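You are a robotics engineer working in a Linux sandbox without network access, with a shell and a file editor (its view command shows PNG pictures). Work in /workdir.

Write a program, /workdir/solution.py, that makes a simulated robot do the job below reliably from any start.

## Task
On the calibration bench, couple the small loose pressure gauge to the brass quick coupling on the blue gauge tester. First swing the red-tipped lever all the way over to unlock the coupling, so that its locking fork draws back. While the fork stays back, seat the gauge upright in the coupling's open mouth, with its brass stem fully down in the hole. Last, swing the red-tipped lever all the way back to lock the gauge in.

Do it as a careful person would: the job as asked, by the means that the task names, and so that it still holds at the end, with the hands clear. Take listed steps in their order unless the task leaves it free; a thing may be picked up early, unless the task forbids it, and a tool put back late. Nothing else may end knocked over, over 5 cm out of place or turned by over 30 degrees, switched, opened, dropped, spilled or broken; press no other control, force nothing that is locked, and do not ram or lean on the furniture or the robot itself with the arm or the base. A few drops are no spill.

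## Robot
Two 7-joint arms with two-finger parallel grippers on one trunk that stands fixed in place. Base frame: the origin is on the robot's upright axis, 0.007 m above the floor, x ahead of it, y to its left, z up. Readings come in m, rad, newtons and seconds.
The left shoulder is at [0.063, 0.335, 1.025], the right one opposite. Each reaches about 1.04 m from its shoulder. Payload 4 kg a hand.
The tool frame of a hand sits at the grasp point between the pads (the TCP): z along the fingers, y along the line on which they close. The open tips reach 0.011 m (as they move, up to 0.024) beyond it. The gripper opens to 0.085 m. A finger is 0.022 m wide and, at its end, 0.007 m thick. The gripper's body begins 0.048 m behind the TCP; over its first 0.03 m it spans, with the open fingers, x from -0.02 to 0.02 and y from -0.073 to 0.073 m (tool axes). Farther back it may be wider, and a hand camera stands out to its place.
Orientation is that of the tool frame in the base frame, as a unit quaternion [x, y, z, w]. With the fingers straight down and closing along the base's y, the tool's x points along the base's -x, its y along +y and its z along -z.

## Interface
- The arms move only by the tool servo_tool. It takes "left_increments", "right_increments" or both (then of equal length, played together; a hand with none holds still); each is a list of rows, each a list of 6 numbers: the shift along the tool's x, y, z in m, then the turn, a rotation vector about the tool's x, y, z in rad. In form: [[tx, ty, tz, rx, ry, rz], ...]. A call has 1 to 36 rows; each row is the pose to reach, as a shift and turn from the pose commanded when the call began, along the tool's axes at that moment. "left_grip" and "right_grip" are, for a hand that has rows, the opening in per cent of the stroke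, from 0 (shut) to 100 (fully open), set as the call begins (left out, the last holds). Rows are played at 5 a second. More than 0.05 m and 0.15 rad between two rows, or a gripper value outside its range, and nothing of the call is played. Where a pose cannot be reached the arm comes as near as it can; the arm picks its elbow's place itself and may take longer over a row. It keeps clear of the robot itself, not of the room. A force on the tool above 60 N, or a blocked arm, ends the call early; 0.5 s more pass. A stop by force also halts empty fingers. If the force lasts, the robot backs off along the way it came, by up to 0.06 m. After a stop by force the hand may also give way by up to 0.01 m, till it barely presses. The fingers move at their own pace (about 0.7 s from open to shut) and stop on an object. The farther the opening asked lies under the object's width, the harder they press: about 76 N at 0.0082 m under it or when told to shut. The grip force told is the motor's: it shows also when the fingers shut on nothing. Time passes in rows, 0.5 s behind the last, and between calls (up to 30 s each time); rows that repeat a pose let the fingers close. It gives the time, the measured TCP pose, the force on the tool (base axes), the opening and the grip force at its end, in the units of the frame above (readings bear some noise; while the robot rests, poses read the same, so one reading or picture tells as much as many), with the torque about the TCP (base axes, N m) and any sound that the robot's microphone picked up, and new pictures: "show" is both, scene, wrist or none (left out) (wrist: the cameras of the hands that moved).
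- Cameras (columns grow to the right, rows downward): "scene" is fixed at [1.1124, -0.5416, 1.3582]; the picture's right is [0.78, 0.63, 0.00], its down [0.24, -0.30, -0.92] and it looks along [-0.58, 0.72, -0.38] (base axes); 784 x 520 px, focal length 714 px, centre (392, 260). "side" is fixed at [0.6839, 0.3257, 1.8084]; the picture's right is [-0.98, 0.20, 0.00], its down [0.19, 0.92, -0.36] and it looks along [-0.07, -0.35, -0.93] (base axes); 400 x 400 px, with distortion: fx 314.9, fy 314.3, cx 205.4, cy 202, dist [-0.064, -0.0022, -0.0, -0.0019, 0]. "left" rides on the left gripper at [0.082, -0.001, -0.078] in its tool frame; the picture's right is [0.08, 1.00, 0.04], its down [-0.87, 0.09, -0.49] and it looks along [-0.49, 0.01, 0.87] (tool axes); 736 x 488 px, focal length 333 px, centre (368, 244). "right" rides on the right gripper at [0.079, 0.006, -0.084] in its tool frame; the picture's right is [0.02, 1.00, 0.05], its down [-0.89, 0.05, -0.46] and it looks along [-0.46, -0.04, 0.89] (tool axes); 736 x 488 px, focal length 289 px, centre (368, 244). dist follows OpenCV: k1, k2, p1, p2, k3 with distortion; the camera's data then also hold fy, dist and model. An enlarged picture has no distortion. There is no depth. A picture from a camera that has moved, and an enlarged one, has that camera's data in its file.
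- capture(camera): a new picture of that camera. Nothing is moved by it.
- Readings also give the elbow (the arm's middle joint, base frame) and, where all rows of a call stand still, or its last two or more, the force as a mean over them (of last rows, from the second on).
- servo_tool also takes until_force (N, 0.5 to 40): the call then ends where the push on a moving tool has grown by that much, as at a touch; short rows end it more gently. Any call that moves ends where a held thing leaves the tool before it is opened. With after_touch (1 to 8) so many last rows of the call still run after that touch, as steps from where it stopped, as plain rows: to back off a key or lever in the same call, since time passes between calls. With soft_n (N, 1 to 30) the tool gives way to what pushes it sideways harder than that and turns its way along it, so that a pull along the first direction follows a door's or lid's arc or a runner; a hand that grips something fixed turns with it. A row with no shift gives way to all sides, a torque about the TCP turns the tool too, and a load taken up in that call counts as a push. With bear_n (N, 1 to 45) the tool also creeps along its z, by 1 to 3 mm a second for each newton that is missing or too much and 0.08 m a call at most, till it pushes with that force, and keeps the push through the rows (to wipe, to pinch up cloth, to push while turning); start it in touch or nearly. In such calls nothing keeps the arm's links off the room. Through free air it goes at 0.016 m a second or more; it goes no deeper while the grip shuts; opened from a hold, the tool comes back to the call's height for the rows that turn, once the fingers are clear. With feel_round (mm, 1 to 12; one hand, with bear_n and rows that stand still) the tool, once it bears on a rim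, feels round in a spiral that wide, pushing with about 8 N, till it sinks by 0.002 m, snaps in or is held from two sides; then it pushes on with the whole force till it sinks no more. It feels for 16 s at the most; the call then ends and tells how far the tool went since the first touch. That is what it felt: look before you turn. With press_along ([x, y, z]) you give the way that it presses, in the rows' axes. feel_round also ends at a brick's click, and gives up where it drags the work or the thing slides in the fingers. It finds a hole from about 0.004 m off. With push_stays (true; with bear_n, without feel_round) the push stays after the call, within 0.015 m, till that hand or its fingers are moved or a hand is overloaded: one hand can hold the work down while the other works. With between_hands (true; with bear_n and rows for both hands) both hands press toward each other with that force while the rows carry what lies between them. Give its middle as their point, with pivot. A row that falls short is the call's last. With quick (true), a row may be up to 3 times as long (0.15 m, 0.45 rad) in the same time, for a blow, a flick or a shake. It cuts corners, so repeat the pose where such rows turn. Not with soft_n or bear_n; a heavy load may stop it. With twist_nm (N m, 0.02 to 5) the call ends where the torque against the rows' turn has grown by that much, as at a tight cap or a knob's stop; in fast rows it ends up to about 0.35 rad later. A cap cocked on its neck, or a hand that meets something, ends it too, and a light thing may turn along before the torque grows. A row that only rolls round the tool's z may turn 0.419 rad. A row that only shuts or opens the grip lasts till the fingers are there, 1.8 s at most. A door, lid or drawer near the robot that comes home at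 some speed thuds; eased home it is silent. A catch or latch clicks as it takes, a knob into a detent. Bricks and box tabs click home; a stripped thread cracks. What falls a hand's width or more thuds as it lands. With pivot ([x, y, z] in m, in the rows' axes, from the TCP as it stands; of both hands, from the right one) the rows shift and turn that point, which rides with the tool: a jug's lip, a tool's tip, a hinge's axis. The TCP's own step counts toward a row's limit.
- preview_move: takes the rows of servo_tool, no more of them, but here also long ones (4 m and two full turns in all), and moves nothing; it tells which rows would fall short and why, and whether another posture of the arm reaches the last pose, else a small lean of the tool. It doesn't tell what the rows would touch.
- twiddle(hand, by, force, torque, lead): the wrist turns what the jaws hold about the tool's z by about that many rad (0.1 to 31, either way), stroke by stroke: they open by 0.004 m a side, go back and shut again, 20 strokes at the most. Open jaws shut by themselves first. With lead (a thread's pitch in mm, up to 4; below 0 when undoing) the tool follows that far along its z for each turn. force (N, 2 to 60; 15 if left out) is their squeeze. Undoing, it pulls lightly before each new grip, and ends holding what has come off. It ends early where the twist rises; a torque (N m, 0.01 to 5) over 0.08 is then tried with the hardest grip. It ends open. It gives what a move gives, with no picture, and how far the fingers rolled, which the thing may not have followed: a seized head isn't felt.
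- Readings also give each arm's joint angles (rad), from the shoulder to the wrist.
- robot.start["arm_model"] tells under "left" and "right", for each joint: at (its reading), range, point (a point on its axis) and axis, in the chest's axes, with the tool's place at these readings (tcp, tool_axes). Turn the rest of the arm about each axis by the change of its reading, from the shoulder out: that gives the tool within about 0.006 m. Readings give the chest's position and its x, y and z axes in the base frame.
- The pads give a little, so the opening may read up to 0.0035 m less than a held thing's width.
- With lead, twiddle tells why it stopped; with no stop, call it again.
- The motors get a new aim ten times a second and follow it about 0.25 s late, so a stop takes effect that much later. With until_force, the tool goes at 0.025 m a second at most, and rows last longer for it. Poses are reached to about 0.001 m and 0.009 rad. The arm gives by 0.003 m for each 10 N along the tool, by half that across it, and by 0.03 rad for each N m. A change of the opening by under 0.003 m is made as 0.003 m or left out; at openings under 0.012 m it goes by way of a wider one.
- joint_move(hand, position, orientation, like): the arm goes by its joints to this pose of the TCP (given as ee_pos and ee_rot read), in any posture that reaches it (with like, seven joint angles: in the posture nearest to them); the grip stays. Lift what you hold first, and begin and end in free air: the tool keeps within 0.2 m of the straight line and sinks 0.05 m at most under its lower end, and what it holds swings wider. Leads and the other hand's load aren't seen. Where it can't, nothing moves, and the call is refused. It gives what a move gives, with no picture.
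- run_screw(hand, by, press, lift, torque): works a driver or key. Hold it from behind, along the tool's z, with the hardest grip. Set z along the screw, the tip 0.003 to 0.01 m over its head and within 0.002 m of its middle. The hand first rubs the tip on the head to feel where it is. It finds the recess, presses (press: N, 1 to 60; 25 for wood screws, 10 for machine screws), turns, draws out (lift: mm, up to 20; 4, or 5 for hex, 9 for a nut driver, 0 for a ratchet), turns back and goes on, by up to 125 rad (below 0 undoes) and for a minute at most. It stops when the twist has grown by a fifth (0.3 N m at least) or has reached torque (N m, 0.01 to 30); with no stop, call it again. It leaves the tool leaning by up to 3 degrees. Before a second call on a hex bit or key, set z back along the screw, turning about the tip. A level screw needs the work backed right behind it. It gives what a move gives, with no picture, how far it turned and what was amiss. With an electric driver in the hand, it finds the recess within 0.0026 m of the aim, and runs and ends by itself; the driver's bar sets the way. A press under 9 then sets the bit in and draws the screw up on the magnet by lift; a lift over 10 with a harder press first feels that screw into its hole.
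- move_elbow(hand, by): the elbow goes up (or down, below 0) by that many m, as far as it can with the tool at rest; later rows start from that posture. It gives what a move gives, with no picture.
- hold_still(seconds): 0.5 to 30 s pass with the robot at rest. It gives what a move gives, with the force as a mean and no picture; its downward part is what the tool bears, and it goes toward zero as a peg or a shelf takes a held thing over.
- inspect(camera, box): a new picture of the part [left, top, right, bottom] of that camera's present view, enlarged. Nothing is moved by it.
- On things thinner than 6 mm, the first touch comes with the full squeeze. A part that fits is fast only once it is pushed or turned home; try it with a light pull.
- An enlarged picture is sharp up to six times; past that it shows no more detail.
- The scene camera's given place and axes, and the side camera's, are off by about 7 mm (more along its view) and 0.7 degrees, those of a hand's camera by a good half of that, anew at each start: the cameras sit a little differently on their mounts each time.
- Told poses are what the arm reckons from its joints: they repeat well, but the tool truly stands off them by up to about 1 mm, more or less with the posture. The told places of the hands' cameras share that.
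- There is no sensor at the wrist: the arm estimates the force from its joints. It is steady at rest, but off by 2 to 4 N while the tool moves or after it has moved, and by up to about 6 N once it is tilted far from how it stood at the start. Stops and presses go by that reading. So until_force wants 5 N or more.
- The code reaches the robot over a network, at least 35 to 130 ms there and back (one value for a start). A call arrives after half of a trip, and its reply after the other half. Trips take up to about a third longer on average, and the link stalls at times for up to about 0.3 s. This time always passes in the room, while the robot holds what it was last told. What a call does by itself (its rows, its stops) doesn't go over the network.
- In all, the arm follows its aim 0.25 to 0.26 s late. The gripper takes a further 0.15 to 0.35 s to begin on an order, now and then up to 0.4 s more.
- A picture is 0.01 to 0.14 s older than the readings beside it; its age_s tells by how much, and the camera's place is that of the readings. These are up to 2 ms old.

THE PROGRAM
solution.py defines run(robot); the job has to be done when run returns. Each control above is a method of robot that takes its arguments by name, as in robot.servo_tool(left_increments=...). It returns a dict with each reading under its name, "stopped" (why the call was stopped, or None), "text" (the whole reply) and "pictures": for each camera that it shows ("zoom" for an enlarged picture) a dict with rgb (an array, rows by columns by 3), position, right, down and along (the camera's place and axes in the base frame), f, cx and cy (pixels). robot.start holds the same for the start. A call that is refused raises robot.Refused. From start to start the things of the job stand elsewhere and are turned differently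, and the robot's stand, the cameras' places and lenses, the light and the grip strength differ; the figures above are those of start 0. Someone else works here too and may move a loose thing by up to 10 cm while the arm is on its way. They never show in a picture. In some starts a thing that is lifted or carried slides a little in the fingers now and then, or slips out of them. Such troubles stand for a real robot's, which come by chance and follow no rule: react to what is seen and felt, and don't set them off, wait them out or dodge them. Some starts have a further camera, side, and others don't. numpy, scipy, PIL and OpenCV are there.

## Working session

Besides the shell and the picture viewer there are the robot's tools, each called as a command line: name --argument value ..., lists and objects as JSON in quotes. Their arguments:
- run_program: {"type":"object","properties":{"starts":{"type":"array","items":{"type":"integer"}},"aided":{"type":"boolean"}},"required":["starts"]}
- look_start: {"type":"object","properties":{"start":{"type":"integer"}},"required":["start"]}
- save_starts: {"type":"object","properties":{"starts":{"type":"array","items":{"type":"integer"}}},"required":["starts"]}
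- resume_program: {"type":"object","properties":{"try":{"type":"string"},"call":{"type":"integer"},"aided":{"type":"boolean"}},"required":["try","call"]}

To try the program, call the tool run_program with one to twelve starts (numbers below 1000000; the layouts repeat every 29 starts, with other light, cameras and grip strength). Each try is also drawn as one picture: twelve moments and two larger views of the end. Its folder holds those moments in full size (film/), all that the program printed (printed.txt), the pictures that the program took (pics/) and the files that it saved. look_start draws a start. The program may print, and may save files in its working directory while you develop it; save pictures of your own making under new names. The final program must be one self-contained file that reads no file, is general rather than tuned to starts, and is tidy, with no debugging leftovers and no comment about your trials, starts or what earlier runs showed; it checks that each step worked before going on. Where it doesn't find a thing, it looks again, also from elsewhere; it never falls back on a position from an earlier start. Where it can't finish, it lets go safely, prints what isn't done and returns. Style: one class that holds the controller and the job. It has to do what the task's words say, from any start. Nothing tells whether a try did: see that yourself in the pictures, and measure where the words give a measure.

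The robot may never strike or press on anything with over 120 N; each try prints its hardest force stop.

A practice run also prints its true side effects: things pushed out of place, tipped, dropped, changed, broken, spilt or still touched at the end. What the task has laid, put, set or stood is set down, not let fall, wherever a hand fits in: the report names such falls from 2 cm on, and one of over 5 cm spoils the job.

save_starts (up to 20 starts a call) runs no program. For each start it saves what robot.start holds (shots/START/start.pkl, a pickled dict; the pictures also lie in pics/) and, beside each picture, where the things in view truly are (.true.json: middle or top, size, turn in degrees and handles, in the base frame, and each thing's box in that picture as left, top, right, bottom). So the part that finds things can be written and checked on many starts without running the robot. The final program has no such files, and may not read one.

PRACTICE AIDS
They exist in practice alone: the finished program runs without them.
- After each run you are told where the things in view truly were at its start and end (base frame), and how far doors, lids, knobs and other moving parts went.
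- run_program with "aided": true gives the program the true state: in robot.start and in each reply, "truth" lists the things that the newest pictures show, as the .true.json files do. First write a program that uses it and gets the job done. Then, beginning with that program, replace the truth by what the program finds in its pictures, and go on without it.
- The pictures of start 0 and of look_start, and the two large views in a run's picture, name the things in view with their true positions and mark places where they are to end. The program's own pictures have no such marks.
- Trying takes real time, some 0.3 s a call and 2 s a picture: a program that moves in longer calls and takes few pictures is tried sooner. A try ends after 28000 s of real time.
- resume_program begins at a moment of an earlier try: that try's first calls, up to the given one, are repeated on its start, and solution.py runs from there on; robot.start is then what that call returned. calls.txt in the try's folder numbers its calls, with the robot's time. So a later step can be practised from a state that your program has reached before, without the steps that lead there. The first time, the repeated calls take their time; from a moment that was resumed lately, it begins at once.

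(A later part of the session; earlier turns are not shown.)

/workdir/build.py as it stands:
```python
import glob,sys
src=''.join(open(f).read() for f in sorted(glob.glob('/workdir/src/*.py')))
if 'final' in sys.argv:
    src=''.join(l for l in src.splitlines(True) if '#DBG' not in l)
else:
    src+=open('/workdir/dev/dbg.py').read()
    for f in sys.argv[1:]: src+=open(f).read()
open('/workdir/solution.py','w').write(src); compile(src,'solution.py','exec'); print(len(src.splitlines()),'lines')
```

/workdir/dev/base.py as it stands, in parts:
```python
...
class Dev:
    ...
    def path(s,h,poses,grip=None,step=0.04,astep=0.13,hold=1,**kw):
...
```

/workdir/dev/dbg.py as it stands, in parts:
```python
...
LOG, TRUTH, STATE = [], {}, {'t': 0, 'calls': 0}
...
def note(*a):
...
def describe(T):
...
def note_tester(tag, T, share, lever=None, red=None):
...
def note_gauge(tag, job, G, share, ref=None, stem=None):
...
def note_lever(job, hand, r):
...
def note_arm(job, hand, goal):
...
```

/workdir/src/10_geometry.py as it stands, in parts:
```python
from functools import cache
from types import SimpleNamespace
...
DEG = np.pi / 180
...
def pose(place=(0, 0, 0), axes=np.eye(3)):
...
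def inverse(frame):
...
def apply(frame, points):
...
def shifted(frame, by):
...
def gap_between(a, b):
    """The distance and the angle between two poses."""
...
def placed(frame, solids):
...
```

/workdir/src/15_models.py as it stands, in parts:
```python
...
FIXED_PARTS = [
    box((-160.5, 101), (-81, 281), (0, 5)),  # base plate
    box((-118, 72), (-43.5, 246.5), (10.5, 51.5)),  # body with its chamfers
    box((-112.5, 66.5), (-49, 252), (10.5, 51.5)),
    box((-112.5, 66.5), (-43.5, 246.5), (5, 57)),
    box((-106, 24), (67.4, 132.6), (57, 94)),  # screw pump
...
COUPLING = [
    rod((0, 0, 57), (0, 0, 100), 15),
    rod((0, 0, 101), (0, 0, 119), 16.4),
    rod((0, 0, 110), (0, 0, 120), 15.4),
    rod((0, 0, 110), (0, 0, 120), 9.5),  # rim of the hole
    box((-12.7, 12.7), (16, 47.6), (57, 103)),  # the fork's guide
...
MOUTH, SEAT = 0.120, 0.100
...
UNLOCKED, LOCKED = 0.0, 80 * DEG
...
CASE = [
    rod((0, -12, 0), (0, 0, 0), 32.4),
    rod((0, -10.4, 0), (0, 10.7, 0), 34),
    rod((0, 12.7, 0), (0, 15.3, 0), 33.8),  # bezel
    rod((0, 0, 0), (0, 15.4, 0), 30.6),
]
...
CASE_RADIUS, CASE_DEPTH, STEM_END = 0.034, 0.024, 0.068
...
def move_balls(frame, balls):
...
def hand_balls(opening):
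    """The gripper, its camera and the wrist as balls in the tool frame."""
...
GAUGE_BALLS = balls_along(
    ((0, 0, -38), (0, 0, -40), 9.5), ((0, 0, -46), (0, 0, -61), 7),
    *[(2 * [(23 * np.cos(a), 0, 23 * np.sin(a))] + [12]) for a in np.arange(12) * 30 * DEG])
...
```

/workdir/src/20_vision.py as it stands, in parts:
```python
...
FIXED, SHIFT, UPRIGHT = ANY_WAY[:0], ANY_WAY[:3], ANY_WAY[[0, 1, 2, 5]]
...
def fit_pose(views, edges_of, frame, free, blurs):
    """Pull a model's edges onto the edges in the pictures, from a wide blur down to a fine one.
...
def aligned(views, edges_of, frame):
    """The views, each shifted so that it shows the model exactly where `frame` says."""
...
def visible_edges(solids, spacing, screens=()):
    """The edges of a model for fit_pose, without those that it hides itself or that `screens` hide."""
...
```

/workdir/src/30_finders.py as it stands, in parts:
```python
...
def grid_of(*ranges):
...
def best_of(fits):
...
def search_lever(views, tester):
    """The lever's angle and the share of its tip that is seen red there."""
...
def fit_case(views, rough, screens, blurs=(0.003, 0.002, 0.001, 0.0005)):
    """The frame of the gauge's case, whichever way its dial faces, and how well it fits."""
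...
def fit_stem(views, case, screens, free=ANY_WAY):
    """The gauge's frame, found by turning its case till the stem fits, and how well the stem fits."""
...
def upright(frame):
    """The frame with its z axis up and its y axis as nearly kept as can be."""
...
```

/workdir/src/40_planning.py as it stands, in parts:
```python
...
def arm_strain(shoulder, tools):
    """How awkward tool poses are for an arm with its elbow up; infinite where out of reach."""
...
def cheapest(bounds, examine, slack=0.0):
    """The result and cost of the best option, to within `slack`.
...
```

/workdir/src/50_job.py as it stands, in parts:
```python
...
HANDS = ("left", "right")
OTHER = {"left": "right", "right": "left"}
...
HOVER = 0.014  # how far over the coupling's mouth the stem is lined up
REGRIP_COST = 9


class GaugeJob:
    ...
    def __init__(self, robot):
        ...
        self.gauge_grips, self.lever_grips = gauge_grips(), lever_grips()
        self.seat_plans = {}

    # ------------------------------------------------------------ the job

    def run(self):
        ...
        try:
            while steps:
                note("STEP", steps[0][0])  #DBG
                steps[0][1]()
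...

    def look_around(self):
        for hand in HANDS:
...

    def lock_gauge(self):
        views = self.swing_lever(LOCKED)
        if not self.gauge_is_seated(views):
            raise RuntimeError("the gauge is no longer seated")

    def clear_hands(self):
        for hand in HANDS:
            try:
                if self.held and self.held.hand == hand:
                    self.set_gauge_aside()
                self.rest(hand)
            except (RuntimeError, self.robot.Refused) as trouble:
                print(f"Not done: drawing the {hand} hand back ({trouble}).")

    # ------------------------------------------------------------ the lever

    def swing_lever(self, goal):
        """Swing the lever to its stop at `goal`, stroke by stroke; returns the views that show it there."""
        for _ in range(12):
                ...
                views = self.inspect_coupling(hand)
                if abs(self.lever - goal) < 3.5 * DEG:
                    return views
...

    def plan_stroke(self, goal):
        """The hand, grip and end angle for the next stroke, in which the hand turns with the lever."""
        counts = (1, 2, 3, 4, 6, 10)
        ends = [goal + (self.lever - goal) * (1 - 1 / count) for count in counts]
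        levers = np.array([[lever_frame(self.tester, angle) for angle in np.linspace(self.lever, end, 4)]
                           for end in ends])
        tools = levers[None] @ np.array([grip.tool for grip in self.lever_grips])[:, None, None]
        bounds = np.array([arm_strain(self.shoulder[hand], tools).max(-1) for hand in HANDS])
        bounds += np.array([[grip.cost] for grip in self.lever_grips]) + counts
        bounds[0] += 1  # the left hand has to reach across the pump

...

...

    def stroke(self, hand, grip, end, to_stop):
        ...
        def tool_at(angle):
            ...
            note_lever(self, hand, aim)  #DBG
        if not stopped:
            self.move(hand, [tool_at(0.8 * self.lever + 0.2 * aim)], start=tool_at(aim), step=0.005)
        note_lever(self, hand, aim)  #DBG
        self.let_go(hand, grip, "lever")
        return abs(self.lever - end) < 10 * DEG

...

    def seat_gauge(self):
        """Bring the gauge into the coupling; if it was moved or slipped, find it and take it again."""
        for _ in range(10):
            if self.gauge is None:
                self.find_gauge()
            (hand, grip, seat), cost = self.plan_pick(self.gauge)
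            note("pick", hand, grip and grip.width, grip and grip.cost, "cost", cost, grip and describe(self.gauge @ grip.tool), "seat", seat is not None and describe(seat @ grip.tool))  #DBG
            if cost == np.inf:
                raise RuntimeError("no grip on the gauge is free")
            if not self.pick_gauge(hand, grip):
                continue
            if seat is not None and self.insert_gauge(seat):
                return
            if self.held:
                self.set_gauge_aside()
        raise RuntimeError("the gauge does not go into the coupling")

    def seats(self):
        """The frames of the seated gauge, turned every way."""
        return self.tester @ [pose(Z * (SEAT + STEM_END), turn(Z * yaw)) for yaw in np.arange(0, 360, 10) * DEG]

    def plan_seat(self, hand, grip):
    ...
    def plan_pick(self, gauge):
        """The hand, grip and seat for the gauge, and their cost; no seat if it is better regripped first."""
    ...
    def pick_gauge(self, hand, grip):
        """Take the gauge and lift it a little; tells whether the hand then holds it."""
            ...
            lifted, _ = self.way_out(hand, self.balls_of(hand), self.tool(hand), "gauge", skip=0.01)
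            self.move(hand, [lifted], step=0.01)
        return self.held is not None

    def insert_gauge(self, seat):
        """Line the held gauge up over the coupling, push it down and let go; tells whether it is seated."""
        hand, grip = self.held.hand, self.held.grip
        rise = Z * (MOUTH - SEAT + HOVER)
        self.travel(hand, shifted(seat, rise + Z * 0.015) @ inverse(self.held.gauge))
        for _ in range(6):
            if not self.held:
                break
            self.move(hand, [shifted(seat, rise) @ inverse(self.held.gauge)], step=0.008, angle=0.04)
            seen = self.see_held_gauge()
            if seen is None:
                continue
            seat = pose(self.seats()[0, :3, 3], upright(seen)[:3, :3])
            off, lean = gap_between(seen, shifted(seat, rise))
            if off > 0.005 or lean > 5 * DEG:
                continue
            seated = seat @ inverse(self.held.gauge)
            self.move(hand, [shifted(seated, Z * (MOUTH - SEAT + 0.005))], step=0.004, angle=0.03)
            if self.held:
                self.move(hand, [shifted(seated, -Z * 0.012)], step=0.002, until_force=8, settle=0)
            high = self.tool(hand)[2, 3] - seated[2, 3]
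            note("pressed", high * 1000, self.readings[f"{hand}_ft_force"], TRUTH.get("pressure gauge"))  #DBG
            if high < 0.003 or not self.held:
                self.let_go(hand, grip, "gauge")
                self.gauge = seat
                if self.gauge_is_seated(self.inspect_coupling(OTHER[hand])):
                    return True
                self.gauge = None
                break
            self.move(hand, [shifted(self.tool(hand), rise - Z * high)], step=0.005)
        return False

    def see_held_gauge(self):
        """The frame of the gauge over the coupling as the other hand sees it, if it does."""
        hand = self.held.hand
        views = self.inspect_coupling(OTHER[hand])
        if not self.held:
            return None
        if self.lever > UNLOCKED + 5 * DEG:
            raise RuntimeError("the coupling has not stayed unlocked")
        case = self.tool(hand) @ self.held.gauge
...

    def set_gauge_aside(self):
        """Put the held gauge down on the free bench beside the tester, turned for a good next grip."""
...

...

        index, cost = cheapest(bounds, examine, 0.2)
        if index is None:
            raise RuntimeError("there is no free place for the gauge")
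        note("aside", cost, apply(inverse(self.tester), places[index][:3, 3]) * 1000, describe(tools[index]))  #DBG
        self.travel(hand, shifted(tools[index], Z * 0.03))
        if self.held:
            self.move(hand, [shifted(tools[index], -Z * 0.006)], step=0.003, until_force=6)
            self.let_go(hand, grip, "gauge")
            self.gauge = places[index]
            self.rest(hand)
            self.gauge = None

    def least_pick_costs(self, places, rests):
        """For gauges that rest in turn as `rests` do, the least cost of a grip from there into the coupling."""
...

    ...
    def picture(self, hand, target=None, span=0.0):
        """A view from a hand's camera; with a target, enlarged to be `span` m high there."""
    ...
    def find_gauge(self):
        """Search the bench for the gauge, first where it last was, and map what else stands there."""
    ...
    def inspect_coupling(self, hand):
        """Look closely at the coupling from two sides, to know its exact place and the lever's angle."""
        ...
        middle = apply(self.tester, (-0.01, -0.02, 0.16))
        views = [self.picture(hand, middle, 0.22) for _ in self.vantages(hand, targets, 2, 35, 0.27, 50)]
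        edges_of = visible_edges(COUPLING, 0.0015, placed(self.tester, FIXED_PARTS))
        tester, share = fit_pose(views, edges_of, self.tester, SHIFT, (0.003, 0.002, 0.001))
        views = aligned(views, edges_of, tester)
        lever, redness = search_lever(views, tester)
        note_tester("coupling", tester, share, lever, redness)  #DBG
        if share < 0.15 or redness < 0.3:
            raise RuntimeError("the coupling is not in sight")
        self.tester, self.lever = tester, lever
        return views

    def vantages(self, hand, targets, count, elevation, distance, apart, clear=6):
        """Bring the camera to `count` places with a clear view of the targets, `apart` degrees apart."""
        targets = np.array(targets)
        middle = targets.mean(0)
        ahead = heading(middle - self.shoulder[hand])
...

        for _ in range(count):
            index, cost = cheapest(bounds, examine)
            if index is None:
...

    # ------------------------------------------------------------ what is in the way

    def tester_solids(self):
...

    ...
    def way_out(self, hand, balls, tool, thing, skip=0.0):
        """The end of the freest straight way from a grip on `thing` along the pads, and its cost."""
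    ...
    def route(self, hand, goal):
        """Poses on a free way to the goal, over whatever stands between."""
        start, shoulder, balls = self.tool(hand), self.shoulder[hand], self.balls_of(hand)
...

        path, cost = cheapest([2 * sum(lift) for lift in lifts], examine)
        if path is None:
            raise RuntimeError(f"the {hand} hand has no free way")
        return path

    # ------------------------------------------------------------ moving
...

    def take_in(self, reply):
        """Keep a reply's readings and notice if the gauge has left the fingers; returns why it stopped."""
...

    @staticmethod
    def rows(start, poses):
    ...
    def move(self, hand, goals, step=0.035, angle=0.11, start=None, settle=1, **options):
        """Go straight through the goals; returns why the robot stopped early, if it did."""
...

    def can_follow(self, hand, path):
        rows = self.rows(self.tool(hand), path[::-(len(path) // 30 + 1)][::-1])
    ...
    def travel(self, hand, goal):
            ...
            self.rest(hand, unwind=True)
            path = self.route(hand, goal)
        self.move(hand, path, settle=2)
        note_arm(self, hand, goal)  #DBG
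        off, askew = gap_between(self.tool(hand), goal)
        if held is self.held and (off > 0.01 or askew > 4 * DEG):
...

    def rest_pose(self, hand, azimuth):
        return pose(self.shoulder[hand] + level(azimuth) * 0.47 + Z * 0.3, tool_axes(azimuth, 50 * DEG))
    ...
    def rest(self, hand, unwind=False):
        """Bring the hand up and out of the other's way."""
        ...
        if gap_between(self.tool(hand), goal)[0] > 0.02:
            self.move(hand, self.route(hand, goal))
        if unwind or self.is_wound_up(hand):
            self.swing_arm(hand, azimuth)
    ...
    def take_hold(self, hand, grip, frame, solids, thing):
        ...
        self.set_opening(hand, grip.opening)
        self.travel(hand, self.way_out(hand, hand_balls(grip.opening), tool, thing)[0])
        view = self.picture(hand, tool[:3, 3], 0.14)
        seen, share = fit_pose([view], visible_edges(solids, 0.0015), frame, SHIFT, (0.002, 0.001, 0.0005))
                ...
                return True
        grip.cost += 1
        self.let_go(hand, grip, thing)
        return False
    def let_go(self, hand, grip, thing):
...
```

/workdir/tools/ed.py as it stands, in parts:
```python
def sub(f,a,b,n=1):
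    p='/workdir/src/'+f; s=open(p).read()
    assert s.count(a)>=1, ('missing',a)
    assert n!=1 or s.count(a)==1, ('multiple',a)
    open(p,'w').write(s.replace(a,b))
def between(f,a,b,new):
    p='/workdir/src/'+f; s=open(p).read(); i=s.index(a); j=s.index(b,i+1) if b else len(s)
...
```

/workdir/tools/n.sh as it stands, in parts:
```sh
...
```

```bash
cd /workdir && cp -r src /tmp/src_v1 && cd tools && cat > /tmp/e.py <<'EOF'
from ed import *
sub(J,'''        self.seat_plans = {}
''','''        self.seat_plans = {}
        self.failures = {hand: [] for hand in HANDS}  # tool poses at which a move or a grip has failed
''')
between(J,'''        try:
            while steps:''','''    def look_around''','''        setbacks = []
        while steps and len(setbacks) < SETBACKS:
            try:
                note("STEP", steps[0][0])  #DBG
                steps[0][1]()
                steps.pop(0)
            except (RuntimeError, self.robot.Refused) as trouble:
                note("SETBACK", trouble)  #DBG
                setbacks.append(trouble)
                self.clear_hands()
        if steps:
            print(f"Not done: {', '.join(name for name, _ in steps)} ({setbacks[-1]}).")
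        if not self.clear_hands():
            print("Not done: drawing the hands back.")

''')
sub(J,'REGRIP_COST = 9\n','REGRIP_COST = 9\nSETBACKS = 8  # how often a step that went wrong is begun anew\n')
between(J,'    def clear_hands','    # ------------------------------------------------------------ the lever','''    def clear_hands(self):
        """Set down what is held and draw both hands back; tells whether that worked."""
        busy = list(HANDS) if self.tester is not None else []
        for hand in busy * 3:
            with suppress(RuntimeError, self.robot.Refused):
                if hand in busy:
                    if self.holds(hand):
                        self.set_gauge_aside()
                    self.rest(hand)
                    busy.remove(hand)
        return not busy

''')
sub(G,'from functools import cache','from contextlib import suppress\nfrom functools import cache')
between(J,'        counts = (1, 2, 3, 4, 6, 10)','        levers = np.array','''        way = goal - self.lever
        parts = [angle * DEG for angle in (55, 40, 28, 20, 13, 7) if angle * DEG < abs(way) - 5 * DEG]
        ends = [goal] + [self.lever + np.sign(way) * part for part in parts]
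''')
sub(J,'for grip in self.lever_grips]) + counts','for grip in self.lever_grips]) + [0, *(1.5 + 1 / part for part in parts)]')
sub(J,'''        if not stopped:
            self.move(hand, [tool_at(0.8 * self.lever + 0.2 * aim)], start=tool_at(aim), step=0.005)
        note_lever(self, hand, aim)  #DBG
''','')
sub(J,'arm_strain(self.shoulder[hand], ','self.strain(hand, ',0)
between(J,'    def seat_gauge','    def seats','''    def seat_gauge(self):
        """Bring the gauge into the open coupling; if it was moved or sits badly in the hand, take it anew."""
        for _ in range(8):
            if self.lever > UNLOCKED + LEVER_SLACK:
                self.swing_lever(UNLOCKED)
            if self.gauge is None:
                self.find_gauge()
                if self.is_in_seat(self.gauge):
                    return
            (hand, grip, seat), cost = self.plan_pick(self.gauge)
            note("pick", hand, grip and grip.width, grip and grip.cost, "cost", cost, grip and describe(self.gauge @ grip.tool), "seat", seat is not None and describe(seat @ grip.tool))  #DBG
            if cost == np.inf:
                self.gauge = None
                raise RuntimeError("no grip on the gauge is free")
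            if self.pick_gauge(hand, grip) and seat is not None and self.insert_gauge(seat):
                return
            if self.held:
                self.set_gauge_aside()
        raise RuntimeError("the gauge does not go into the coupling")

''')
sub(J,'abs(self.lever - goal) < 3.5 * DEG','abs(self.lever - goal) < LEVER_SLACK')
sub(J,'REGRIP_COST = 9\n','LEVER_SLACK = 4.5 * DEG  # how far from a stop the lever may seem in a picture\nREGRIP_COST = 9\n')
sub(J,'''            self.move(hand, [lifted], step=0.01)
        return self.held is not None
''','''            self.move(hand, [lifted], step=0.01)
        return taken
''')
between(J,'    def insert_gauge','    def set_gauge_aside','''    def insert_gauge(self, seat):
        """Line the held gauge up over the coupling, push it down and let go; tells whether it is seated."""
        hand, grip = self.held.hand, self.held.grip
        rise = Z * (MOUTH - SEAT + HOVER)
        if not self.travel(hand, shifted(seat, rise) @ inverse(self.held.gauge)):
            return False
        for _ in range(6):
            seen = self.see_held_gauge()
            if seen is None:
                continue
            seat = pose(self.seats()[0, :3, 3], upright(seen)[:3, :3])
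            seated = seat @ inverse(self.held.gauge)
            off, lean = gap_between(seen, shifted(seat, rise))
            if off < 0.005 and lean < 5 * DEG:
                self.move(hand, [shifted(seated, Z * (MOUTH - SEAT + 0.005))], step=0.004, angle=0.03)
                self.move(hand, [shifted(seated, -Z * 0.012)], step=0.002, until_force=8, settle=0)
                high = self.tool(hand)[2, 3] - seated[2, 3]
                note("pressed", high * 1000, self.readings[f"{hand}_ft_force"], TRUTH.get("pressure gauge"))  #DBG
                if high < 0.003:
                    self.let_go(hand, grip, "gauge")
                    self.gauge = seat
                    return self.gauge_is_seated(self.inspect_coupling(OTHER[hand]))
            self.move(hand, [shifted(seated, rise)], step=0.005, angle=0.04)
        self.shun(hand, self.tool(hand))
        return False

    def see_held_gauge(self):
        """The frame of the gauge over the coupling as the other hand sees it, if it does."""
        hand = self.held.hand
        views = self.inspect_coupling(OTHER[hand])
        if self.lever > UNLOCKED + 2 * LEVER_SLACK:
            raise RuntimeError("the coupling has not stayed unlocked")
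        tool = self.tool(hand)
        case = tool @ self.held.gauge
        pivots = [tool[:3, 1]] + [case[:3, 1]] * (self.held.grip.width > CASE_DEPTH)
        slips = np.vstack([SHIFT, *(np.r_[0, 0, 0, axis] for axis in pivots)])
        edges_of = visible_edges(CASE, 0.002)
        for slides in ([0], [-0.02, 0, 0.02]):
            seen, share = best_of([fit_pose(views, edges_of, shifted(case, tool[:3, :3] @ slide), slips,
                                            (0.005, 0.003, 0.002, 0.001, 0.0005))
                                   for slide in grid_of(slides, 0, slides)])
            seen, stem = fit_stem(views, seen, self.tester_solids(), slips)
            note_gauge("held", self, seen, share, self.tool(hand) @ self.held.gauge, stem)  #DBG
            if share > 0.25 and stem > 0.18:
                self.held.gauge = inverse(tool) @ seen
                return seen
        self.shun(OTHER[hand], self.tool(OTHER[hand]))
        return None

    def gauge_is_seated(self, views):
        """Whether the views show the gauge in its seat; if not, its place counts as unknown."""
        seen, share = fit_case(views, self.gauge, self.tester_solids())
        note_gauge("seated", self, upright(seen), share, self.gauge)  #DBG
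        if share < 0.2 or not self.is_in_seat(seen):
            self.gauge = None
        return self.gauge is not None

    def is_in_seat(self, case):
        """Whether the case stands as low and as straight over the coupling as only a seated gauge can."""
        x, y, z = case[:3, 3] - self.seats()[0, :3, 3]
        return np.hypot(x, y) < 0.008 and abs(z) < 0.003

''')
between(J,'''        index, cost = cheapest(bounds, examine, 0.2)
        if index is None:
            raise RuntimeError("there is no free place''','    def least_pick_costs','''        index, cost = cheapest(bounds, examine, 0.2)
        if index is not None: note("aside", cost, apply(inverse(self.tester), places[index][:3, 3]) * 1000, describe(tools[index]))  #DBG
        if index is None or not self.travel(hand, shifted(tools[index], Z * 0.03)):
            raise RuntimeError("there is no free place for the gauge")
        self.move(hand, [shifted(tools[index], -Z * 0.006)], step=0.003, until_force=6)
        self.let_go(hand, grip, "gauge")
        self.gauge = places[index]
        self.rest(hand)
        self.gauge = None

''')
between(J,'''        views = [self.picture(hand, middle, 0.22)''','    def vantages','''        edges_of = visible_edges(COUPLING, 0.0015, placed(self.tester, FIXED_PARTS))
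        for _ in range(3):
            views = [self.picture(hand, middle, 0.22) for _ in self.vantages(hand, targets, 2, 35, 0.27, 50)]
            tester, share = fit_pose(views, edges_of, self.tester, SHIFT, (0.003, 0.002, 0.001))
            views = aligned(views, edges_of, tester)
            lever, redness = search_lever(views, tester)
            note_tester("coupling", tester, share, lever, redness)  #DBG
            if share > 0.2 and redness > 0.3:
                self.tester, self.lever = tester, lever
                return views
            self.shun(hand, self.tool(hand))
        raise RuntimeError("the coupling is not in sight")

''')
between(J,'''        for _ in range(count):
            index, cost = cheapest(bounds, examine)''','    # ------------------------------------------------------------ what is in the way','''        for _ in range(count + 5):
            index, cost = cheapest(bounds, examine)
            if index is None:
                break
            note("vantage", hand, (ahead + aside[index]) / DEG, rise[index] / DEG, far[index], "cost", bounds[index], cost)  #DBG
            bounds += 6 * np.maximum(1 - np.arccos(np.clip(ways @ ways[index], -1, 1)) / (apart * DEG), 0)
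            if self.travel(hand, tools[index]):
                yield
                count -= 1
                if not count:
                    return
        raise RuntimeError("the camera finds no place to look from")

''')
sub(J,'''        if self.held and self.held.hand == hand:
            return np.vstack([balls, move_balls(self.held.gauge, GAUGE_BALLS)])
        return balls
''','''        return np.vstack([balls, move_balls(self.held.gauge, GAUGE_BALLS)]) if self.holds(hand) else balls

    def strain(self, hand, tools):
        """How awkward tool poses are for an arm, the more so near those at which it has failed."""
        cost = arm_strain(self.shoulder[hand], tools)
        for failed in self.failures[hand]:
            cost = cost + np.maximum(4 - 6 * np.linalg.norm((tools - failed) * (1, 1, 1, 8), axis=(-2, -1)), 0)
        return cost

    def shun(self, hand, tool):
        note("SHUN", hand, describe(tool))  #DBG
        self.failures[hand].append(tool)
        self.seat_plans.clear()
''')
sub(J,'''"""Poses on a free way to the goal, over whatever stands between."""''','''"""Poses on a free way to the goal, over whatever stands between; None if there is no such way."""''')
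sub(J,'''        path, cost = cheapest([2 * sum(lift) for lift in lifts], examine)
        if path is None:
            raise RuntimeError(f"the {hand} hand has no free way")
        return path
''','''        return cheapest([2 * sum(lift) for lift in lifts], examine)[0]
''')
between(J,'    def take_in','    @staticmethod','''    def holds(self, hand):
        return self.held is not None and self.held.hand == hand

    def take_in(self, reply):
        """Keep a reply's readings and notice if the gauge has left the fingers; returns why it stopped."""
        self.readings.update(reply)
        if self.held:
            hand = self.held.hand
            self.last_seen = self.tool(hand)[:3, 3]
            if self.readings[f"{hand}_opening"] < 0.016 or "left the tool" in (reply["stopped"] or ""):
                note("LOST", reply["stopped"], self.readings[f"{hand}_opening"], reply["text"][-200:], TRUTH.get("pressure gauge"))  #DBG
                self.let_go(hand, self.held.grip, "gauge")
                raise RuntimeError("the gauge slipped out of the fingers")
        return reply["stopped"]

''')
between(J,'    def can_follow','    def rest_pose','''    def follow(self, hand, path):
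        """Go along a way through free air if the arm can; tells whether the hand got to its end."""
        if path is None:
            note("NO WAY", hand)  #DBG
            return False
        rows = self.rows(self.tool(hand), path[::-(len(path) // 30 + 1)][::-1])
        verdict = self.robot.preview_move(**{f"{hand}_increments": rows})["text"]
        if "short" in verdict:
            note("SHORT", verdict, self.readings[f"{hand}_joint angles"])  #DBG
            return False
        self.move(hand, path, settle=2)
        note_arm(self, hand, path[-1])  #DBG
        off, askew = gap_between(self.tool(hand), path[-1])
        return off < 0.01 and askew < 4 * DEG

    def travel(self, hand, goal):
        """Go to a pose in free air, by way of the resting pose if need be; tells whether the hand got there."""
        if self.follow(hand, self.route(hand, goal)):
            return True
        self.rest(hand, unwind=True)
        if self.follow(hand, self.route(hand, goal)):
            return True
        self.shun(hand, goal)
        return False

''')
sub(J,'''            self.move(hand, self.route(hand, goal))
''','''            path = self.route(hand, goal)
            if path is None or self.move(hand, path):
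                raise RuntimeError(f"the {hand} hand has no free way back")
''')
sub(J,'''        self.travel(hand, self.way_out(hand, hand_balls(grip.opening), tool, thing)[0])
''','''        if not self.travel(hand, self.way_out(hand, hand_balls(grip.opening), tool, thing)[0]):
            return False
''')
sub(J,'        grip.cost += 1\n','        self.shun(hand, tool)\n')
sub(J,'''        if self.held and self.held.hand == hand:
            self.held = None''','''        if self.holds(hand):
            self.held = None''')
between(J,'    def lock_gauge','    def clear_hands','''    def lock_gauge(self):
        if self.gauge is None:
            self.find_gauge()
        if not self.is_in_seat(self.gauge):
            self.seat_gauge()
        if not self.gauge_is_seated(self.swing_lever(LOCKED)):
            raise RuntimeError("the gauge is no longer seated")

''')
EOF
python3 - < /tmp/e.py && cd .. && python3 build.py && grep -c SHORT runs/01[0-3]*/notes.txt
```

```text
1492 lines
runs/011_start10/notes.txt:1
runs/012_start10/notes.txt:0
runs/013_start0/notes.txt:0
runs/013_start17/notes.txt:0
runs/013_start22/notes.txt:0
```

```bash
cd /workdir/tools && cat > /tmp/e.py <<'EOF'
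from ed import *
sub(J,'''        if not self.travel(hand, shifted(seat, rise) @ inverse(self.held.gauge)):
            return False
        for _ in range(6):
            seen''','''        seated = seat @ inverse(self.held.gauge)
        if not self.travel(hand, shifted(seated, rise + Z * 0.015)):
            return False
        for _ in range(6):
            self.move(hand, [shifted(seated, rise)], step=0.005, angle=0.04)
            seen''')
sub(J,'''            self.move(hand, [shifted(seated, rise)], step=0.005, angle=0.04)
        self.shun(hand, self.tool(hand))
''','''        self.move(hand, [shifted(seated, rise + Z * 0.015)], step=0.005, angle=0.04)
        self.shun(hand, seated)
''')
EOF
python3 - < /tmp/e.py && cd .. && python3 build.py
```

```text
1494 lines
```

run_program --starts '[1,2,3,4,5,6]' --aided true

```text
start 1: the program ran to its end; ended at 348 s after 150 calls; force stops 0; side effects: none; picture: runs/014_start1/film.png
truly, at the start (base frame, m): gauge comparator port lock middle [0.812, 0.179, 0.933], turned to 80.0 degrees (shut 0.0, open 80.0); pressure gauge middle [0.838, 0.128, 0.893], turned 21.0 degrees; gauge comparator test port top [0.841, 0.237, 0.942], turned -86.0 degrees; gauge comparator screw pump middle [0.58, 0.321, 0.984], turned to -0.0 degrees (shut 0.0, open 3600.0); temperature probe middle [0.691, -0.083, 0.92], turned -86.0 degrees; temperature probe middle [0.696, -0.153, 0.92], turned -86.0 degrees; temperature probe middle [0.7, -0.223, 0.92], turned -86.0 degrees
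truly, at the end (base frame, m): gauge comparator port lock middle [0.812, 0.179, 0.933], turned to 80.0 degrees (shut 0.0, open 80.0); pressure gauge middle [0.84, 0.238, 0.993], turned 24.0 degrees; gauge comparator test port top [0.841, 0.237, 0.942], turned -86.0 degrees; gauge comparator screw pump middle [0.58, 0.321, 0.984], turned to -0.0 degrees (shut 0.0, open 3600.0); temperature probe middle [0.7, -0.223, 0.92], turned -86.0 degrees
truly, parts that move: gauge comparator port lock turns from 0 (shut) to 80 (open) degrees: 80 at the start, 0 to 80 on the way, 80 at the end; gauge comparator screw pump turns from 0 (shut) to 3600 (open) degrees: -0 at the start, -0 to -0 on the way, -0 at the end; gauge comparator locking fork slides from 0 (shut) to 18 (open) mm: 18 at the start, 0 to 18 on the way, 18 at the end; dry block calibrator power switch turns from 0 (shut) to 56 (open) degrees: -0 at the start, -0 to -0 on the way, -0 at the end; gauge comparator vent valve turns from 0 (shut) to 90 (open) degrees: 0 at the start, 0 to 0 on the way, 0 at the end; dry block calibrator heat knob turns from 0 (shut) to 120 (open) degrees: 0 at the start, 0 to 0 on the way, 0 at the end; calibration bench gauges drawer slides from 0 (shut) to 326 (open) mm: 0 at the start, 0 to 0 on the way, 0 at the end; calibration bench sensors drawer slides from 0 (shut) to 326 (open) mm: 0 at the start, 0 to 0 on the way, 0 at the end
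solution.py:1469: RuntimeWarning: invalid value encountered in arccos
  a = [tag, share, 'at', apply(inverse(job.tester), G[:3, 3]) * 1000, 'tilt', np.arccos(G[2, 2]) / DEG, 'yaw', heading(G[:3, 0]) / DEG]

start 2: the program ran to its end; ended at 317 s after 140 calls; force stops 0; side effects: none; picture: runs/014_start2/film.png
truly, at the start (base frame, m): gauge comparator port lock middle [0.855, -0.12, 0.934], turned to 80.0 degrees (shut 0.0, open 80.0); pressure gauge middle [0.714, -0.054, 0.894], turned -121.0 degrees; gauge comparator test port top [0.893, -0.067, 0.943], turned -96.0 degrees; temperature probe middle [0.662, -0.35, 0.921], turned -117.0 degrees; gauge comparator screw pump middle [0.65, 0.058, 0.985], turned to -0.0 degrees (shut 0.0, open 3600.0); temperature probe middle [0.708, -0.393, 0.921], turned -141.0 degrees
truly, at the end (base frame, m): gauge comparator port lock middle [0.855, -0.12, 0.934], turned to 80.0 degrees (shut 0.0, open 80.0); pressure gauge middle [0.894, -0.067, 0.994], turned -166.0 degrees; gauge comparator test port top [0.893, -0.067, 0.943], turned -96.0 degrees; temperature probe middle [0.662, -0.35, 0.921], turned -117.0 degrees; temperature probe middle [0.692, -0.531, 0.921], turned -94.0 degrees; temperature probe middle [0.708, -0.393, 0.921], turned -141.0 degrees
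truly, parts that move: gauge comparator port lock turns from 0 (shut) to 80 (open) degrees: 80 at the start, 0 to 80 on the way, 80 at the end; gauge comparator screw pump turns from 0 (shut) to 3600 (open) degrees: -0 at the start, -0 to -0 on the way, -0 at the end; dry block calibrator power switch turns from 0 (shut) to 56 (open) degrees: -0 at the start, -0 to -0 on the way, -0 at the end; gauge comparator locking fork slides from 0 (shut) to 18 (open) mm: 18 at the start, 0 to 18 on the way, 18 at the end; dry block calibrator heat knob turns from 0 (shut) to 120 (open) degrees: 0 at the start, 0 to 0 on the way, 0 at the end; calibration bench gauges drawer slides from 0 (shut) to 326 (open) mm: 56 at the start, 56 to 56 on the way, 56 at the end; gauge comparator vent valve turns from 0 (shut) to 90 (open) degrees: 0 at the start, 0 to 0 on the way, 0 at the end

start 3: the program ran to its end; ended at 329 s after 137 calls; force stops 0; side effects: none; picture: runs/014_start3/film.png
truly, at the start (base frame, m): gauge comparator port lock middle [0.791, 0.083, 0.938], turned to 80.0 degrees (shut 0.0, open 80.0); pressure gauge middle [0.643, 0.063, 0.898], turned -79.0 degrees; gauge comparator test port top [0.819, 0.141, 0.947], turned -86.0 degrees; gauge comparator screw pump middle [0.558, 0.222, 0.989], turned to -0.0 degrees (shut 0.0, open 3600.0); temperature probe middle [0.672, -0.181, 0.925], turned -86.0 degrees; temperature probe middle [0.678, -0.251, 0.925], turned -86.0 degrees; temperature probe middle [0.683, -0.32, 0.925], turned -86.0 degrees
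truly, at the end (base frame, m): gauge comparator port lock middle [0.791, 0.083, 0.938], turned to 80.0 degrees (shut 0.0, open 80.0); pressure gauge middle [0.819, 0.141, 0.998], turned -16.0 degrees; gauge comparator test port top [0.819, 0.141, 0.947], turned -86.0 degrees; temperature probe middle [0.683, -0.32, 0.925], turned -86.0 degrees; temperature probe middle [0.678, -0.251, 0.925], turned -86.0 degrees; gauge comparator screw pump middle [0.558, 0.222, 0.989], turned to -0.0 degrees (shut 0.0, open 3600.0); temperature probe middle [0.672, -0.181, 0.925], turned -86.0 degrees
truly, parts that move: gauge comparator port lock turns from 0 (shut) to 80 (open) degrees: 80 at the start, -0 to 80 on the way, 80 at the end; gauge comparator screw pump turns from 0 (shut) to 3600 (open) degrees: -0 at the start, -0 to -0 on the way, -0 at the end; gauge comparator vent valve turns from 0 (shut) to 90 (open) degrees: 0 at the start, 0 to 0 on the way, 0 at the end; dry block calibrator power switch turns from 0 (shut) to 56 (open) degrees: -0 at the start, -0 to -0 on the way, -0 at the end; dry block calibrator heat knob turns from 0 (shut) to 120 (open) degrees: 0 at the start, 0 to 0 on the way, 0 at the end; gauge comparator locking fork slides from 0 (shut) to 18 (open) mm: 18 at the start, -0 to 18 on the way, 18 at the end; calibration bench gauges drawer slides from 0 (shut) to 326 (open) mm: 0 at the start, 0 to 0 on the way, 0 at the end; calibration bench sensors drawer slides from 0 (shut) to 326 (open) mm: 0 at the start, 0 to 0 on the way, 0 at the end
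solution.py:1469: RuntimeWarning: invalid value encountered in arccos
  a = [tag, share, 'at', apply(inverse(job.tester), G[:3, 3]) * 1000, 'tilt', np.arccos(G[2, 2]) / DEG, 'yaw', heading(G[:3, 0]) / DEG]

start 4: the program ran to its end; ended at 1985 s after 955 calls; force stops 0; side effects: none; picture: runs/014_start4/film.png
truly, at the start (base frame, m): gauge comparator port lock middle [0.887, 0.018, 0.944], turned to 80.0 degrees (shut 0.0, open 80.0); pressure gauge middle [0.847, -0.135, 0.905], turned -41.0 degrees; gauge comparator test port top [0.914, 0.077, 0.954], turned -84.0 degrees; gauge comparator screw pump middle [0.651, 0.151, 0.996], turned to -0.0 degrees (shut 0.0, open 3600.0); gauge comparator vent valve middle [0.778, 0.275, 0.922], turned to 0.0 degrees (shut 0.0, open 90.0)
truly, at the end (base frame, m): gauge comparator port lock middle [0.92, 0.021, 0.972], turned to 0.0 degrees (shut 0.0, open 80.0); pressure gauge middle [0.077, -0.199, 0.058], turned 107.0 degrees; gauge comparator test port top [0.914, 0.077, 0.954], turned -84.0 degrees; temperature probe middle [0.768, -0.387, 0.932], turned -75.0 degrees; temperature probe middle [0.761, -0.315, 0.932], turned -96.0 degrees
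truly, parts that move: gauge comparator port lock turns from 0 (shut) to 80 (open) degrees: 80 at the start, 0 to 80 on the way, 0 at the end; gauge comparator screw pump turns from 0 (shut) to 3600 (open) degrees: -0 at the start, -0 to -0 on the way, -0 at the end; gauge comparator vent valve turns from 0 (shut) to 90 (open) degrees: 0 at the start, 0 to 0 on the way, 0 at the end; dry block calibrator power switch turns from 0 (shut) to 56 (open) degrees: -0 at the start, -0 to -0 on the way, -0 at the end; gauge comparator locking fork slides from 0 (shut) to 18 (open) mm: 18 at the start, 0 to 18 on the way, 0 at the end; dry block calibrator heat knob turns from 0 (shut) to 120 (open) degrees: 0 at the start, 0 to 0 on the way, 0 at the end; calibration bench gauges drawer slides from 0 (shut) to 326 (open) mm: 61 at the start, 61 to 61 on the way, 61 at the end; calibration bench sensors drawer slides from 0 (shut) to 326 (open) mm: 0 at the start, 0 to 0 on the way, 0 at the end
Not done: seating the gauge, locking the gauge in (the gauge is not in sight).

start 5: the program ran to its end; ended at 390 s after 177 calls; force stops 0; side effects: probe tipped; probe tipped; probe on the floor; probe on the floor; probe was pushed out of place; probe was pushed out of place; picture: runs/014_start5/film.png
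truly, at the start (base frame, m): gauge comparator port lock middle [0.902, 0.056, 0.943], turned to 80.0 degrees (shut 0.0, open 80.0); pressure gauge middle [0.908, -0.093, 0.903], turned 143.0 degrees; gauge comparator test port top [0.939, 0.11, 0.952], turned -94.0 degrees; temperature probe middle [0.714, -0.247, 0.93], turned -53.0 degrees; temperature probe middle [0.73, -0.145, 0.93], turned -93.0 degrees; temperature probe middle [0.743, -0.384, 0.93], turned -128.0 degrees; gauge comparator screw pump middle [0.691, 0.227, 0.994], turned to -0.0 degrees (shut 0.0, open 3600.0)
truly, at the end (base frame, m): gauge comparator port lock middle [0.902, 0.056, 0.943], turned to 80.0 degrees (shut 0.0, open 80.0); pressure gauge middle [0.939, 0.111, 1.003], turned 166.0 degrees; gauge comparator test port top [0.939, 0.11, 0.952], turned -94.0 degrees; temperature probe middle [0.743, -0.384, 0.93], turned -128.0 degrees; gauge comparator screw pump middle [0.691, 0.227, 0.994], turned to -0.0 degrees (shut 0.0, open 3600.0)
truly, parts that move: gauge comparator port lock turns from 0 (shut) to 80 (open) degrees: 80 at the start, 0 to 80 on the way, 80 at the end; gauge comparator screw pump turns from 0 (shut) to 3600 (open) degrees: -0 at the start, -0 to -0 on the way, -0 at the end; dry block calibrator power switch turns from 0 (shut) to 56 (open) degrees: -0 at the start, -0 to -0 on the way, -0 at the end; dry block calibrator heat knob turns from 0 (shut) to 120 (open) degrees: 0 at the start, 0 to 0 on the way, 0 at the end; gauge comparator locking fork slides from 0 (shut) to 18 (open) mm: 18 at the start, 0 to 18 on the way, 18 at the end; calibration bench gauges drawer slides from 0 (shut) to 326 (open) mm: 54.8 at the start, 54.8 to 54.8 on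 the way, 54.8 at the end; gauge comparator vent valve turns from 0 (shut) to 90 (open) degrees: 0 at the start, 0 to 0 on the way, 0 at the end; vibration calibrator power switch turns from 0 (shut) to 56 (open) degrees: -0 at the start, -0 to -0 on the way, -0 at the end

start 6: the program ran to its end; ended at 321 s after 138 calls; force stops 0; side effects: none; picture: runs/014_start6/film.png
truly, at the start (base frame, m): gauge comparator port lock middle [0.836, 0.06, 0.948], turned to 80.0 degrees (shut 0.0, open 80.0); pressure gauge middle [0.698, -0.056, 0.908], turned -92.0 degrees; gauge comparator test port top [0.865, 0.118, 0.957], turned -86.0 degrees; gauge comparator screw pump middle [0.605, 0.201, 1.0], turned to -0.0 degrees (shut 0.0, open 3600.0); temperature probe middle [0.716, -0.203, 0.935], turned -86.0 degrees
truly, at the end (base frame, m): gauge comparator port lock middle [0.836, 0.06, 0.948], turned to 80.0 degrees (shut 0.0, open 80.0); pressure gauge middle [0.865, 0.117, 1.008], turned -116.0 degrees; gauge comparator test port top [0.865, 0.118, 0.957], turned -86.0 degrees; temperature probe middle [0.725, -0.342, 0.935], turned -86.0 degrees; temperature probe middle [0.72, -0.272, 0.935], turned -86.0 degrees; gauge comparator screw pump middle [0.605, 0.201, 1.0], turned to -0.0 degrees (shut 0.0, open 3600.0); temperature probe middle [0.716, -0.203, 0.935], turned -86.0 degrees
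truly, parts that move: gauge comparator port lock turns from 0 (shut) to 80 (open) degrees: 80 at the start, 0 to 80 on the way, 80 at the end; gauge comparator screw pump turns from 0 (shut) to 3600 (open) degrees: -0 at the start, -0 to -0 on the way, -0 at the end; gauge comparator vent valve turns from 0 (shut) to 90 (open) degrees: 0 at the start, 0 to 0 on the way, 0 at the end; dry block calibrator power switch turns from 0 (shut) to 56 (open) degrees: -0 at the start, -0 to -0 on the way, -0 at the end; dry block calibrator heat knob turns from 0 (shut) to 120 (open) degrees: 0 at the start, 0 to 0 on the way, 0 at the end; gauge comparator locking fork slides from 0 (shut) to 18 (open) mm: 18 at the start, 0 to 18 on the way, 18 at the end; calibration bench gauges drawer slides from 0 (shut) to 326 (open) mm: 0 at the start, 0 to 0 on the way, 0 at the end; calibration bench sensors drawer slides from 0 (shut) to 326 (open) mm: 0 at the start, 0 to 0 on the way, 0 at the end
```

```bash
cd /workdir && tools/n.sh 014_start4 "  arm|vantage|  feel|calib|STEP|last look lever|stroke" 260 | head -24; tools/n.sh 014_start5 "  arm|vantage|  feel|calib|STEP|last look lever" 200
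```

```text
== 014_start4
17/8 tester 0.45 [914.3 76.8 853.5] 5.7 err [0.2 -0.2 -0.5] -0.0323
36/24 rough 0.419 at [-86.0 -204.4 68.3] tilt 18.8 yaw 138.8 | err [6.7 -2.7 0.7] tilt 0 yaw -41.0
51/28 SHORT right hand would fall short: row 6, 7, 8, 9 (row 6: joint 1 at its end (1 is at the shoulder); short by 0.012 m and 0.052 rad; another posture of the arm reaches the last pose) [3.1 -0.5 2.8 1.9 -0.4 -0.2 0.5]
72/33 fine 0.571 at [-88.2 -205.0 68.8] tilt 0.124 yaw 138.9 stem 0.448 | err [-0.2 -0.9 0.3] tilt 0 yaw -41.0
80/39 coupling 0.599 [914.0 76.9 852.9] 5.7 err [0.0 -0.1 -1.1] -0.0323 lever 80.0 0.977 true 80.0
96/46 hold 0.0179 41.4 [2.3 0.0 0.7] [0.2 0.6 0.2]
114/55 hold 0.0179 41.2 [2.1 1.7 0.8] [0.1 0.9 -0.5]
132/64 hold 0.0175 42.3 [1.5 4.3 1.2] [0.5 0.8 -0.3]
149/76 coupling 0.477 [915.5 76.6 853.6] 5.7 err [1.4 -0.5 -0.4] -0.0323 lever 0 0.953 true 0
149/76 pick left 0.024 0 cost 0.423 (az -41 tilt 60 roll 0) seat (az -14 tilt 60 roll -0)
173/83 last look gauge 0.622 [-1.3 -0.4 -0.4]
178/85 hold 0.0239 41.9 [1.9 -2.3 0.0] [-0.4 -0.2 -0.3]
180/86 LOST stopped in row 7 (left hand): the held thing left the tool; the commanded pose is now the measured one 0 st position: [-0.0, -0.0, 1.0248]
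chest axes: [[1.0, 0.0, 0.0], [0.0, 1.0, 0.0], [0.0, 0.0, 1.0]]
stopped in row 7 (left hand): the held thing left the tool; the commanded pose is now the measured one {'name': 'pressure gauge', 'centre': [0.623, -0.11, 0.861], 'size': [0.068, 0.024, 0.102], 'yaw': -2.0, 'tilt': 6, 'foot_top_z': [0.806, 0.915], 't': 86}
185/88 SETBACK the gauge slipped out of the fingers
207/105 rough 0.205 at [80.7 -315.6 73.8] tilt 3.4 yaw 7.8 | err [949.0 -30.6 852.4] tilt 90 yaw 107.0
225/111 fine 0.218 at [85.5 -317.8 67.1] tilt 3.3 yaw 8.2 stem 0 | err [954.1 -32.5 845.7] tilt 90 yaw 107.0
231/114 fine 0.201 at [83.9 -322.2 60.0] tilt 4.2 yaw 0.371 stem 0 | err [952.8 -37.4 838.6] tilt 90 yaw 107.0
237/117 fine 0.187 at [85.2 -322.5 58.1] tilt 3.6 yaw -1.4 stem 0 | err [954.2 -37.4 836.7] tilt 90 yaw 107.0
237/117 rough None
253/132 rough 0.235 at [175.1 -324.2 67.9] tilt 2.8 yaw -9.3 | err [1044.0 -29.8 846.5] tilt 90 yaw 107.0
270/138 fine 0.26 at [166.4 -320.9 67.8] tilt 1.1 yaw -3.0 stem 0 | err [1035.5 -27.3 846.4] tilt 90 yaw 107.0
== 014_start5
16/8 tester 0.377 [940.4 111.4 854.4] -4.0 err [1.3 1.5 2.4] -0.00412
36/24 rough 0.438 at [-16.9 -208.5 64.9] tilt 5.9 yaw -37.4 | err [-0.2 -1.0 -0.6] tilt 0 yaw 143.0
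60/30 fine 0.632 at [-17.3 -209.5 68.1] tilt 0.573 yaw -37.6 stem 0.387 | err [0.6 -3.2 2.5] tilt 0 yaw 143.0
71/36 coupling 0.593 [939.3 110.5 852.1] -4.0 err [0.3 0.5 0.1] -0.00412 lever 80.0 0.86 true 80.0
71/36 stroke left 80.0 40.0 cost 6.5 (az -4 tilt 90 roll -0)
100/45 hold 0.018 77.8 [-0.6 1.0 1.2] [-0.5 -0.2 0.8]
109/48 stroke left 40.8 0 cost 3.6 (az -4 tilt 91 roll -0)
119/54 hold 0.0175 77.4 [0.9 -5.0 2.1] [-0.1 -0.1 -0.0]
139/67 coupling 0.534 [939.4 110.3 851.8] -4.0 err [0.3 0.3 -0.2] -0.00412 lever 0 0.93 true 0.1
139/67 pick right 0.068 1.6 cost 11.7 (az 22 tilt 48 roll -42) seat False
158/73 last look gauge 0.571 [1.8 -2.0 1.5]
164/75 hold 0.0672 75.3 [-0.8 -0.5 0.6] [0.2 -0.1 0.6]
166/76 aside 0.371 [-110.0 -200.0 68.0] (az -1 tilt 48 roll -42)
194/85 STOP stopped in row 12 (right hand): the force on the tool changed by as mu [-0.8 -0.9 -2.4]
222/103 rough 0.516 at [-108.2 -198.1 68.9] tilt 0.962 yaw -59.3 | err [0.8 -1.9 0.7] tilt 0 yaw 121.0
240/109 fine 0.602 at [-106.6 -198.5 67.9] tilt 0.481 yaw -59.6 stem 0.417 | err [2.1 -2.2 -0.3] tilt 0 yaw 121.0
240/109 pick left 0.024 0 cost 0.616 (az -60 tilt 60 roll -0) seat (az -14 tilt 60 roll -0)
263/116 last look gauge 0.532 [-1.0 0.5 -4.1]
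268/118 hold 0.024 77.3 [0.8 -1.5 0.1] [0.5 -0.6 -1.0]
285/128 coupling 0.486 [938.9 105.9 852.8] -4.0 err [0.2 -4.1 0.8] -0.00412 lever 1.0 0.977 true 0.1
285/128 held 0.553 at [-4.6 0.2 201.8] tilt 1.6 yaw -13.9 off [-4.5 -3.8 0.6] foot [-2.5 -4.3 0.7] stem 0.445 | err [-0.1 -4.7 0.6] tilt 2 yaw 166.0
292/130 STOP stopped in row 19 (left hand): the force on the tool changed by as muc [-0.6 -1.2 1.8]
292/130 pressed -0.108 [-0.6 -1.2 1.8] {'name': 'pressure gauge', 'centre': [0.939, 0.111, 1.003], 'size': [0.068, 0.024, 0.102], 'yaw': 166.0, 'tilt': 0, 'foot_top_z': [0.952, 1.054], 't': 130}
303/138 coupling 0.464 [939.4 106.1 852.7] -4.0 err [0.7 -3.9 0.7] -0.00412 lever 1.0 0.977 true 0.1
303/138 seated 0.546 at [-0.5 0.4 167.9] tilt 0 yaw -14.1 off [-0.0 0.7 -0.2] foot [-0.0 0.7 -0.2] | err [-0.1 -4.4 0.6] tilt 0 yaw 166.0
303/138 stroke right 1.0 29.0 cost 5.1 (az 26 tilt 71 roll -1)
320/145 hold 0.0175 78.3 [-3.2 -2.0 -1.7] [-0.0 -0.2 -0.5]
328/148 stroke right 29.7 57.7 cost 4.6 (az 16 tilt 67 roll -16)
337/154 hold 0.0175 77.9 [-1.1 0.3 -1.8] [-0.1 0.4 -0.7]
346/157 stroke right 58.0 80.0 cost 1.4 (az -4 tilt 68 roll -0)
355/163 hold 0.018 77.2 [1.5 3.4 -1.3] [0.5 0.6 0.7]
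372/175 coupling 0.519 [939.9 106.8 852.1] -4.0 err [1.1 -3.2 0.1] -0.00412 lever 81.0 0.837 true 80.0
372/175 seated 0.577 at [0.2 0.5 167.9] tilt 0 yaw -14.3 off [1.2 1.4 -0.9] foot [1.2 1.4 -0.9] | err [1.1 -3.7 -0.0] tilt 0 yaw 166.0
```

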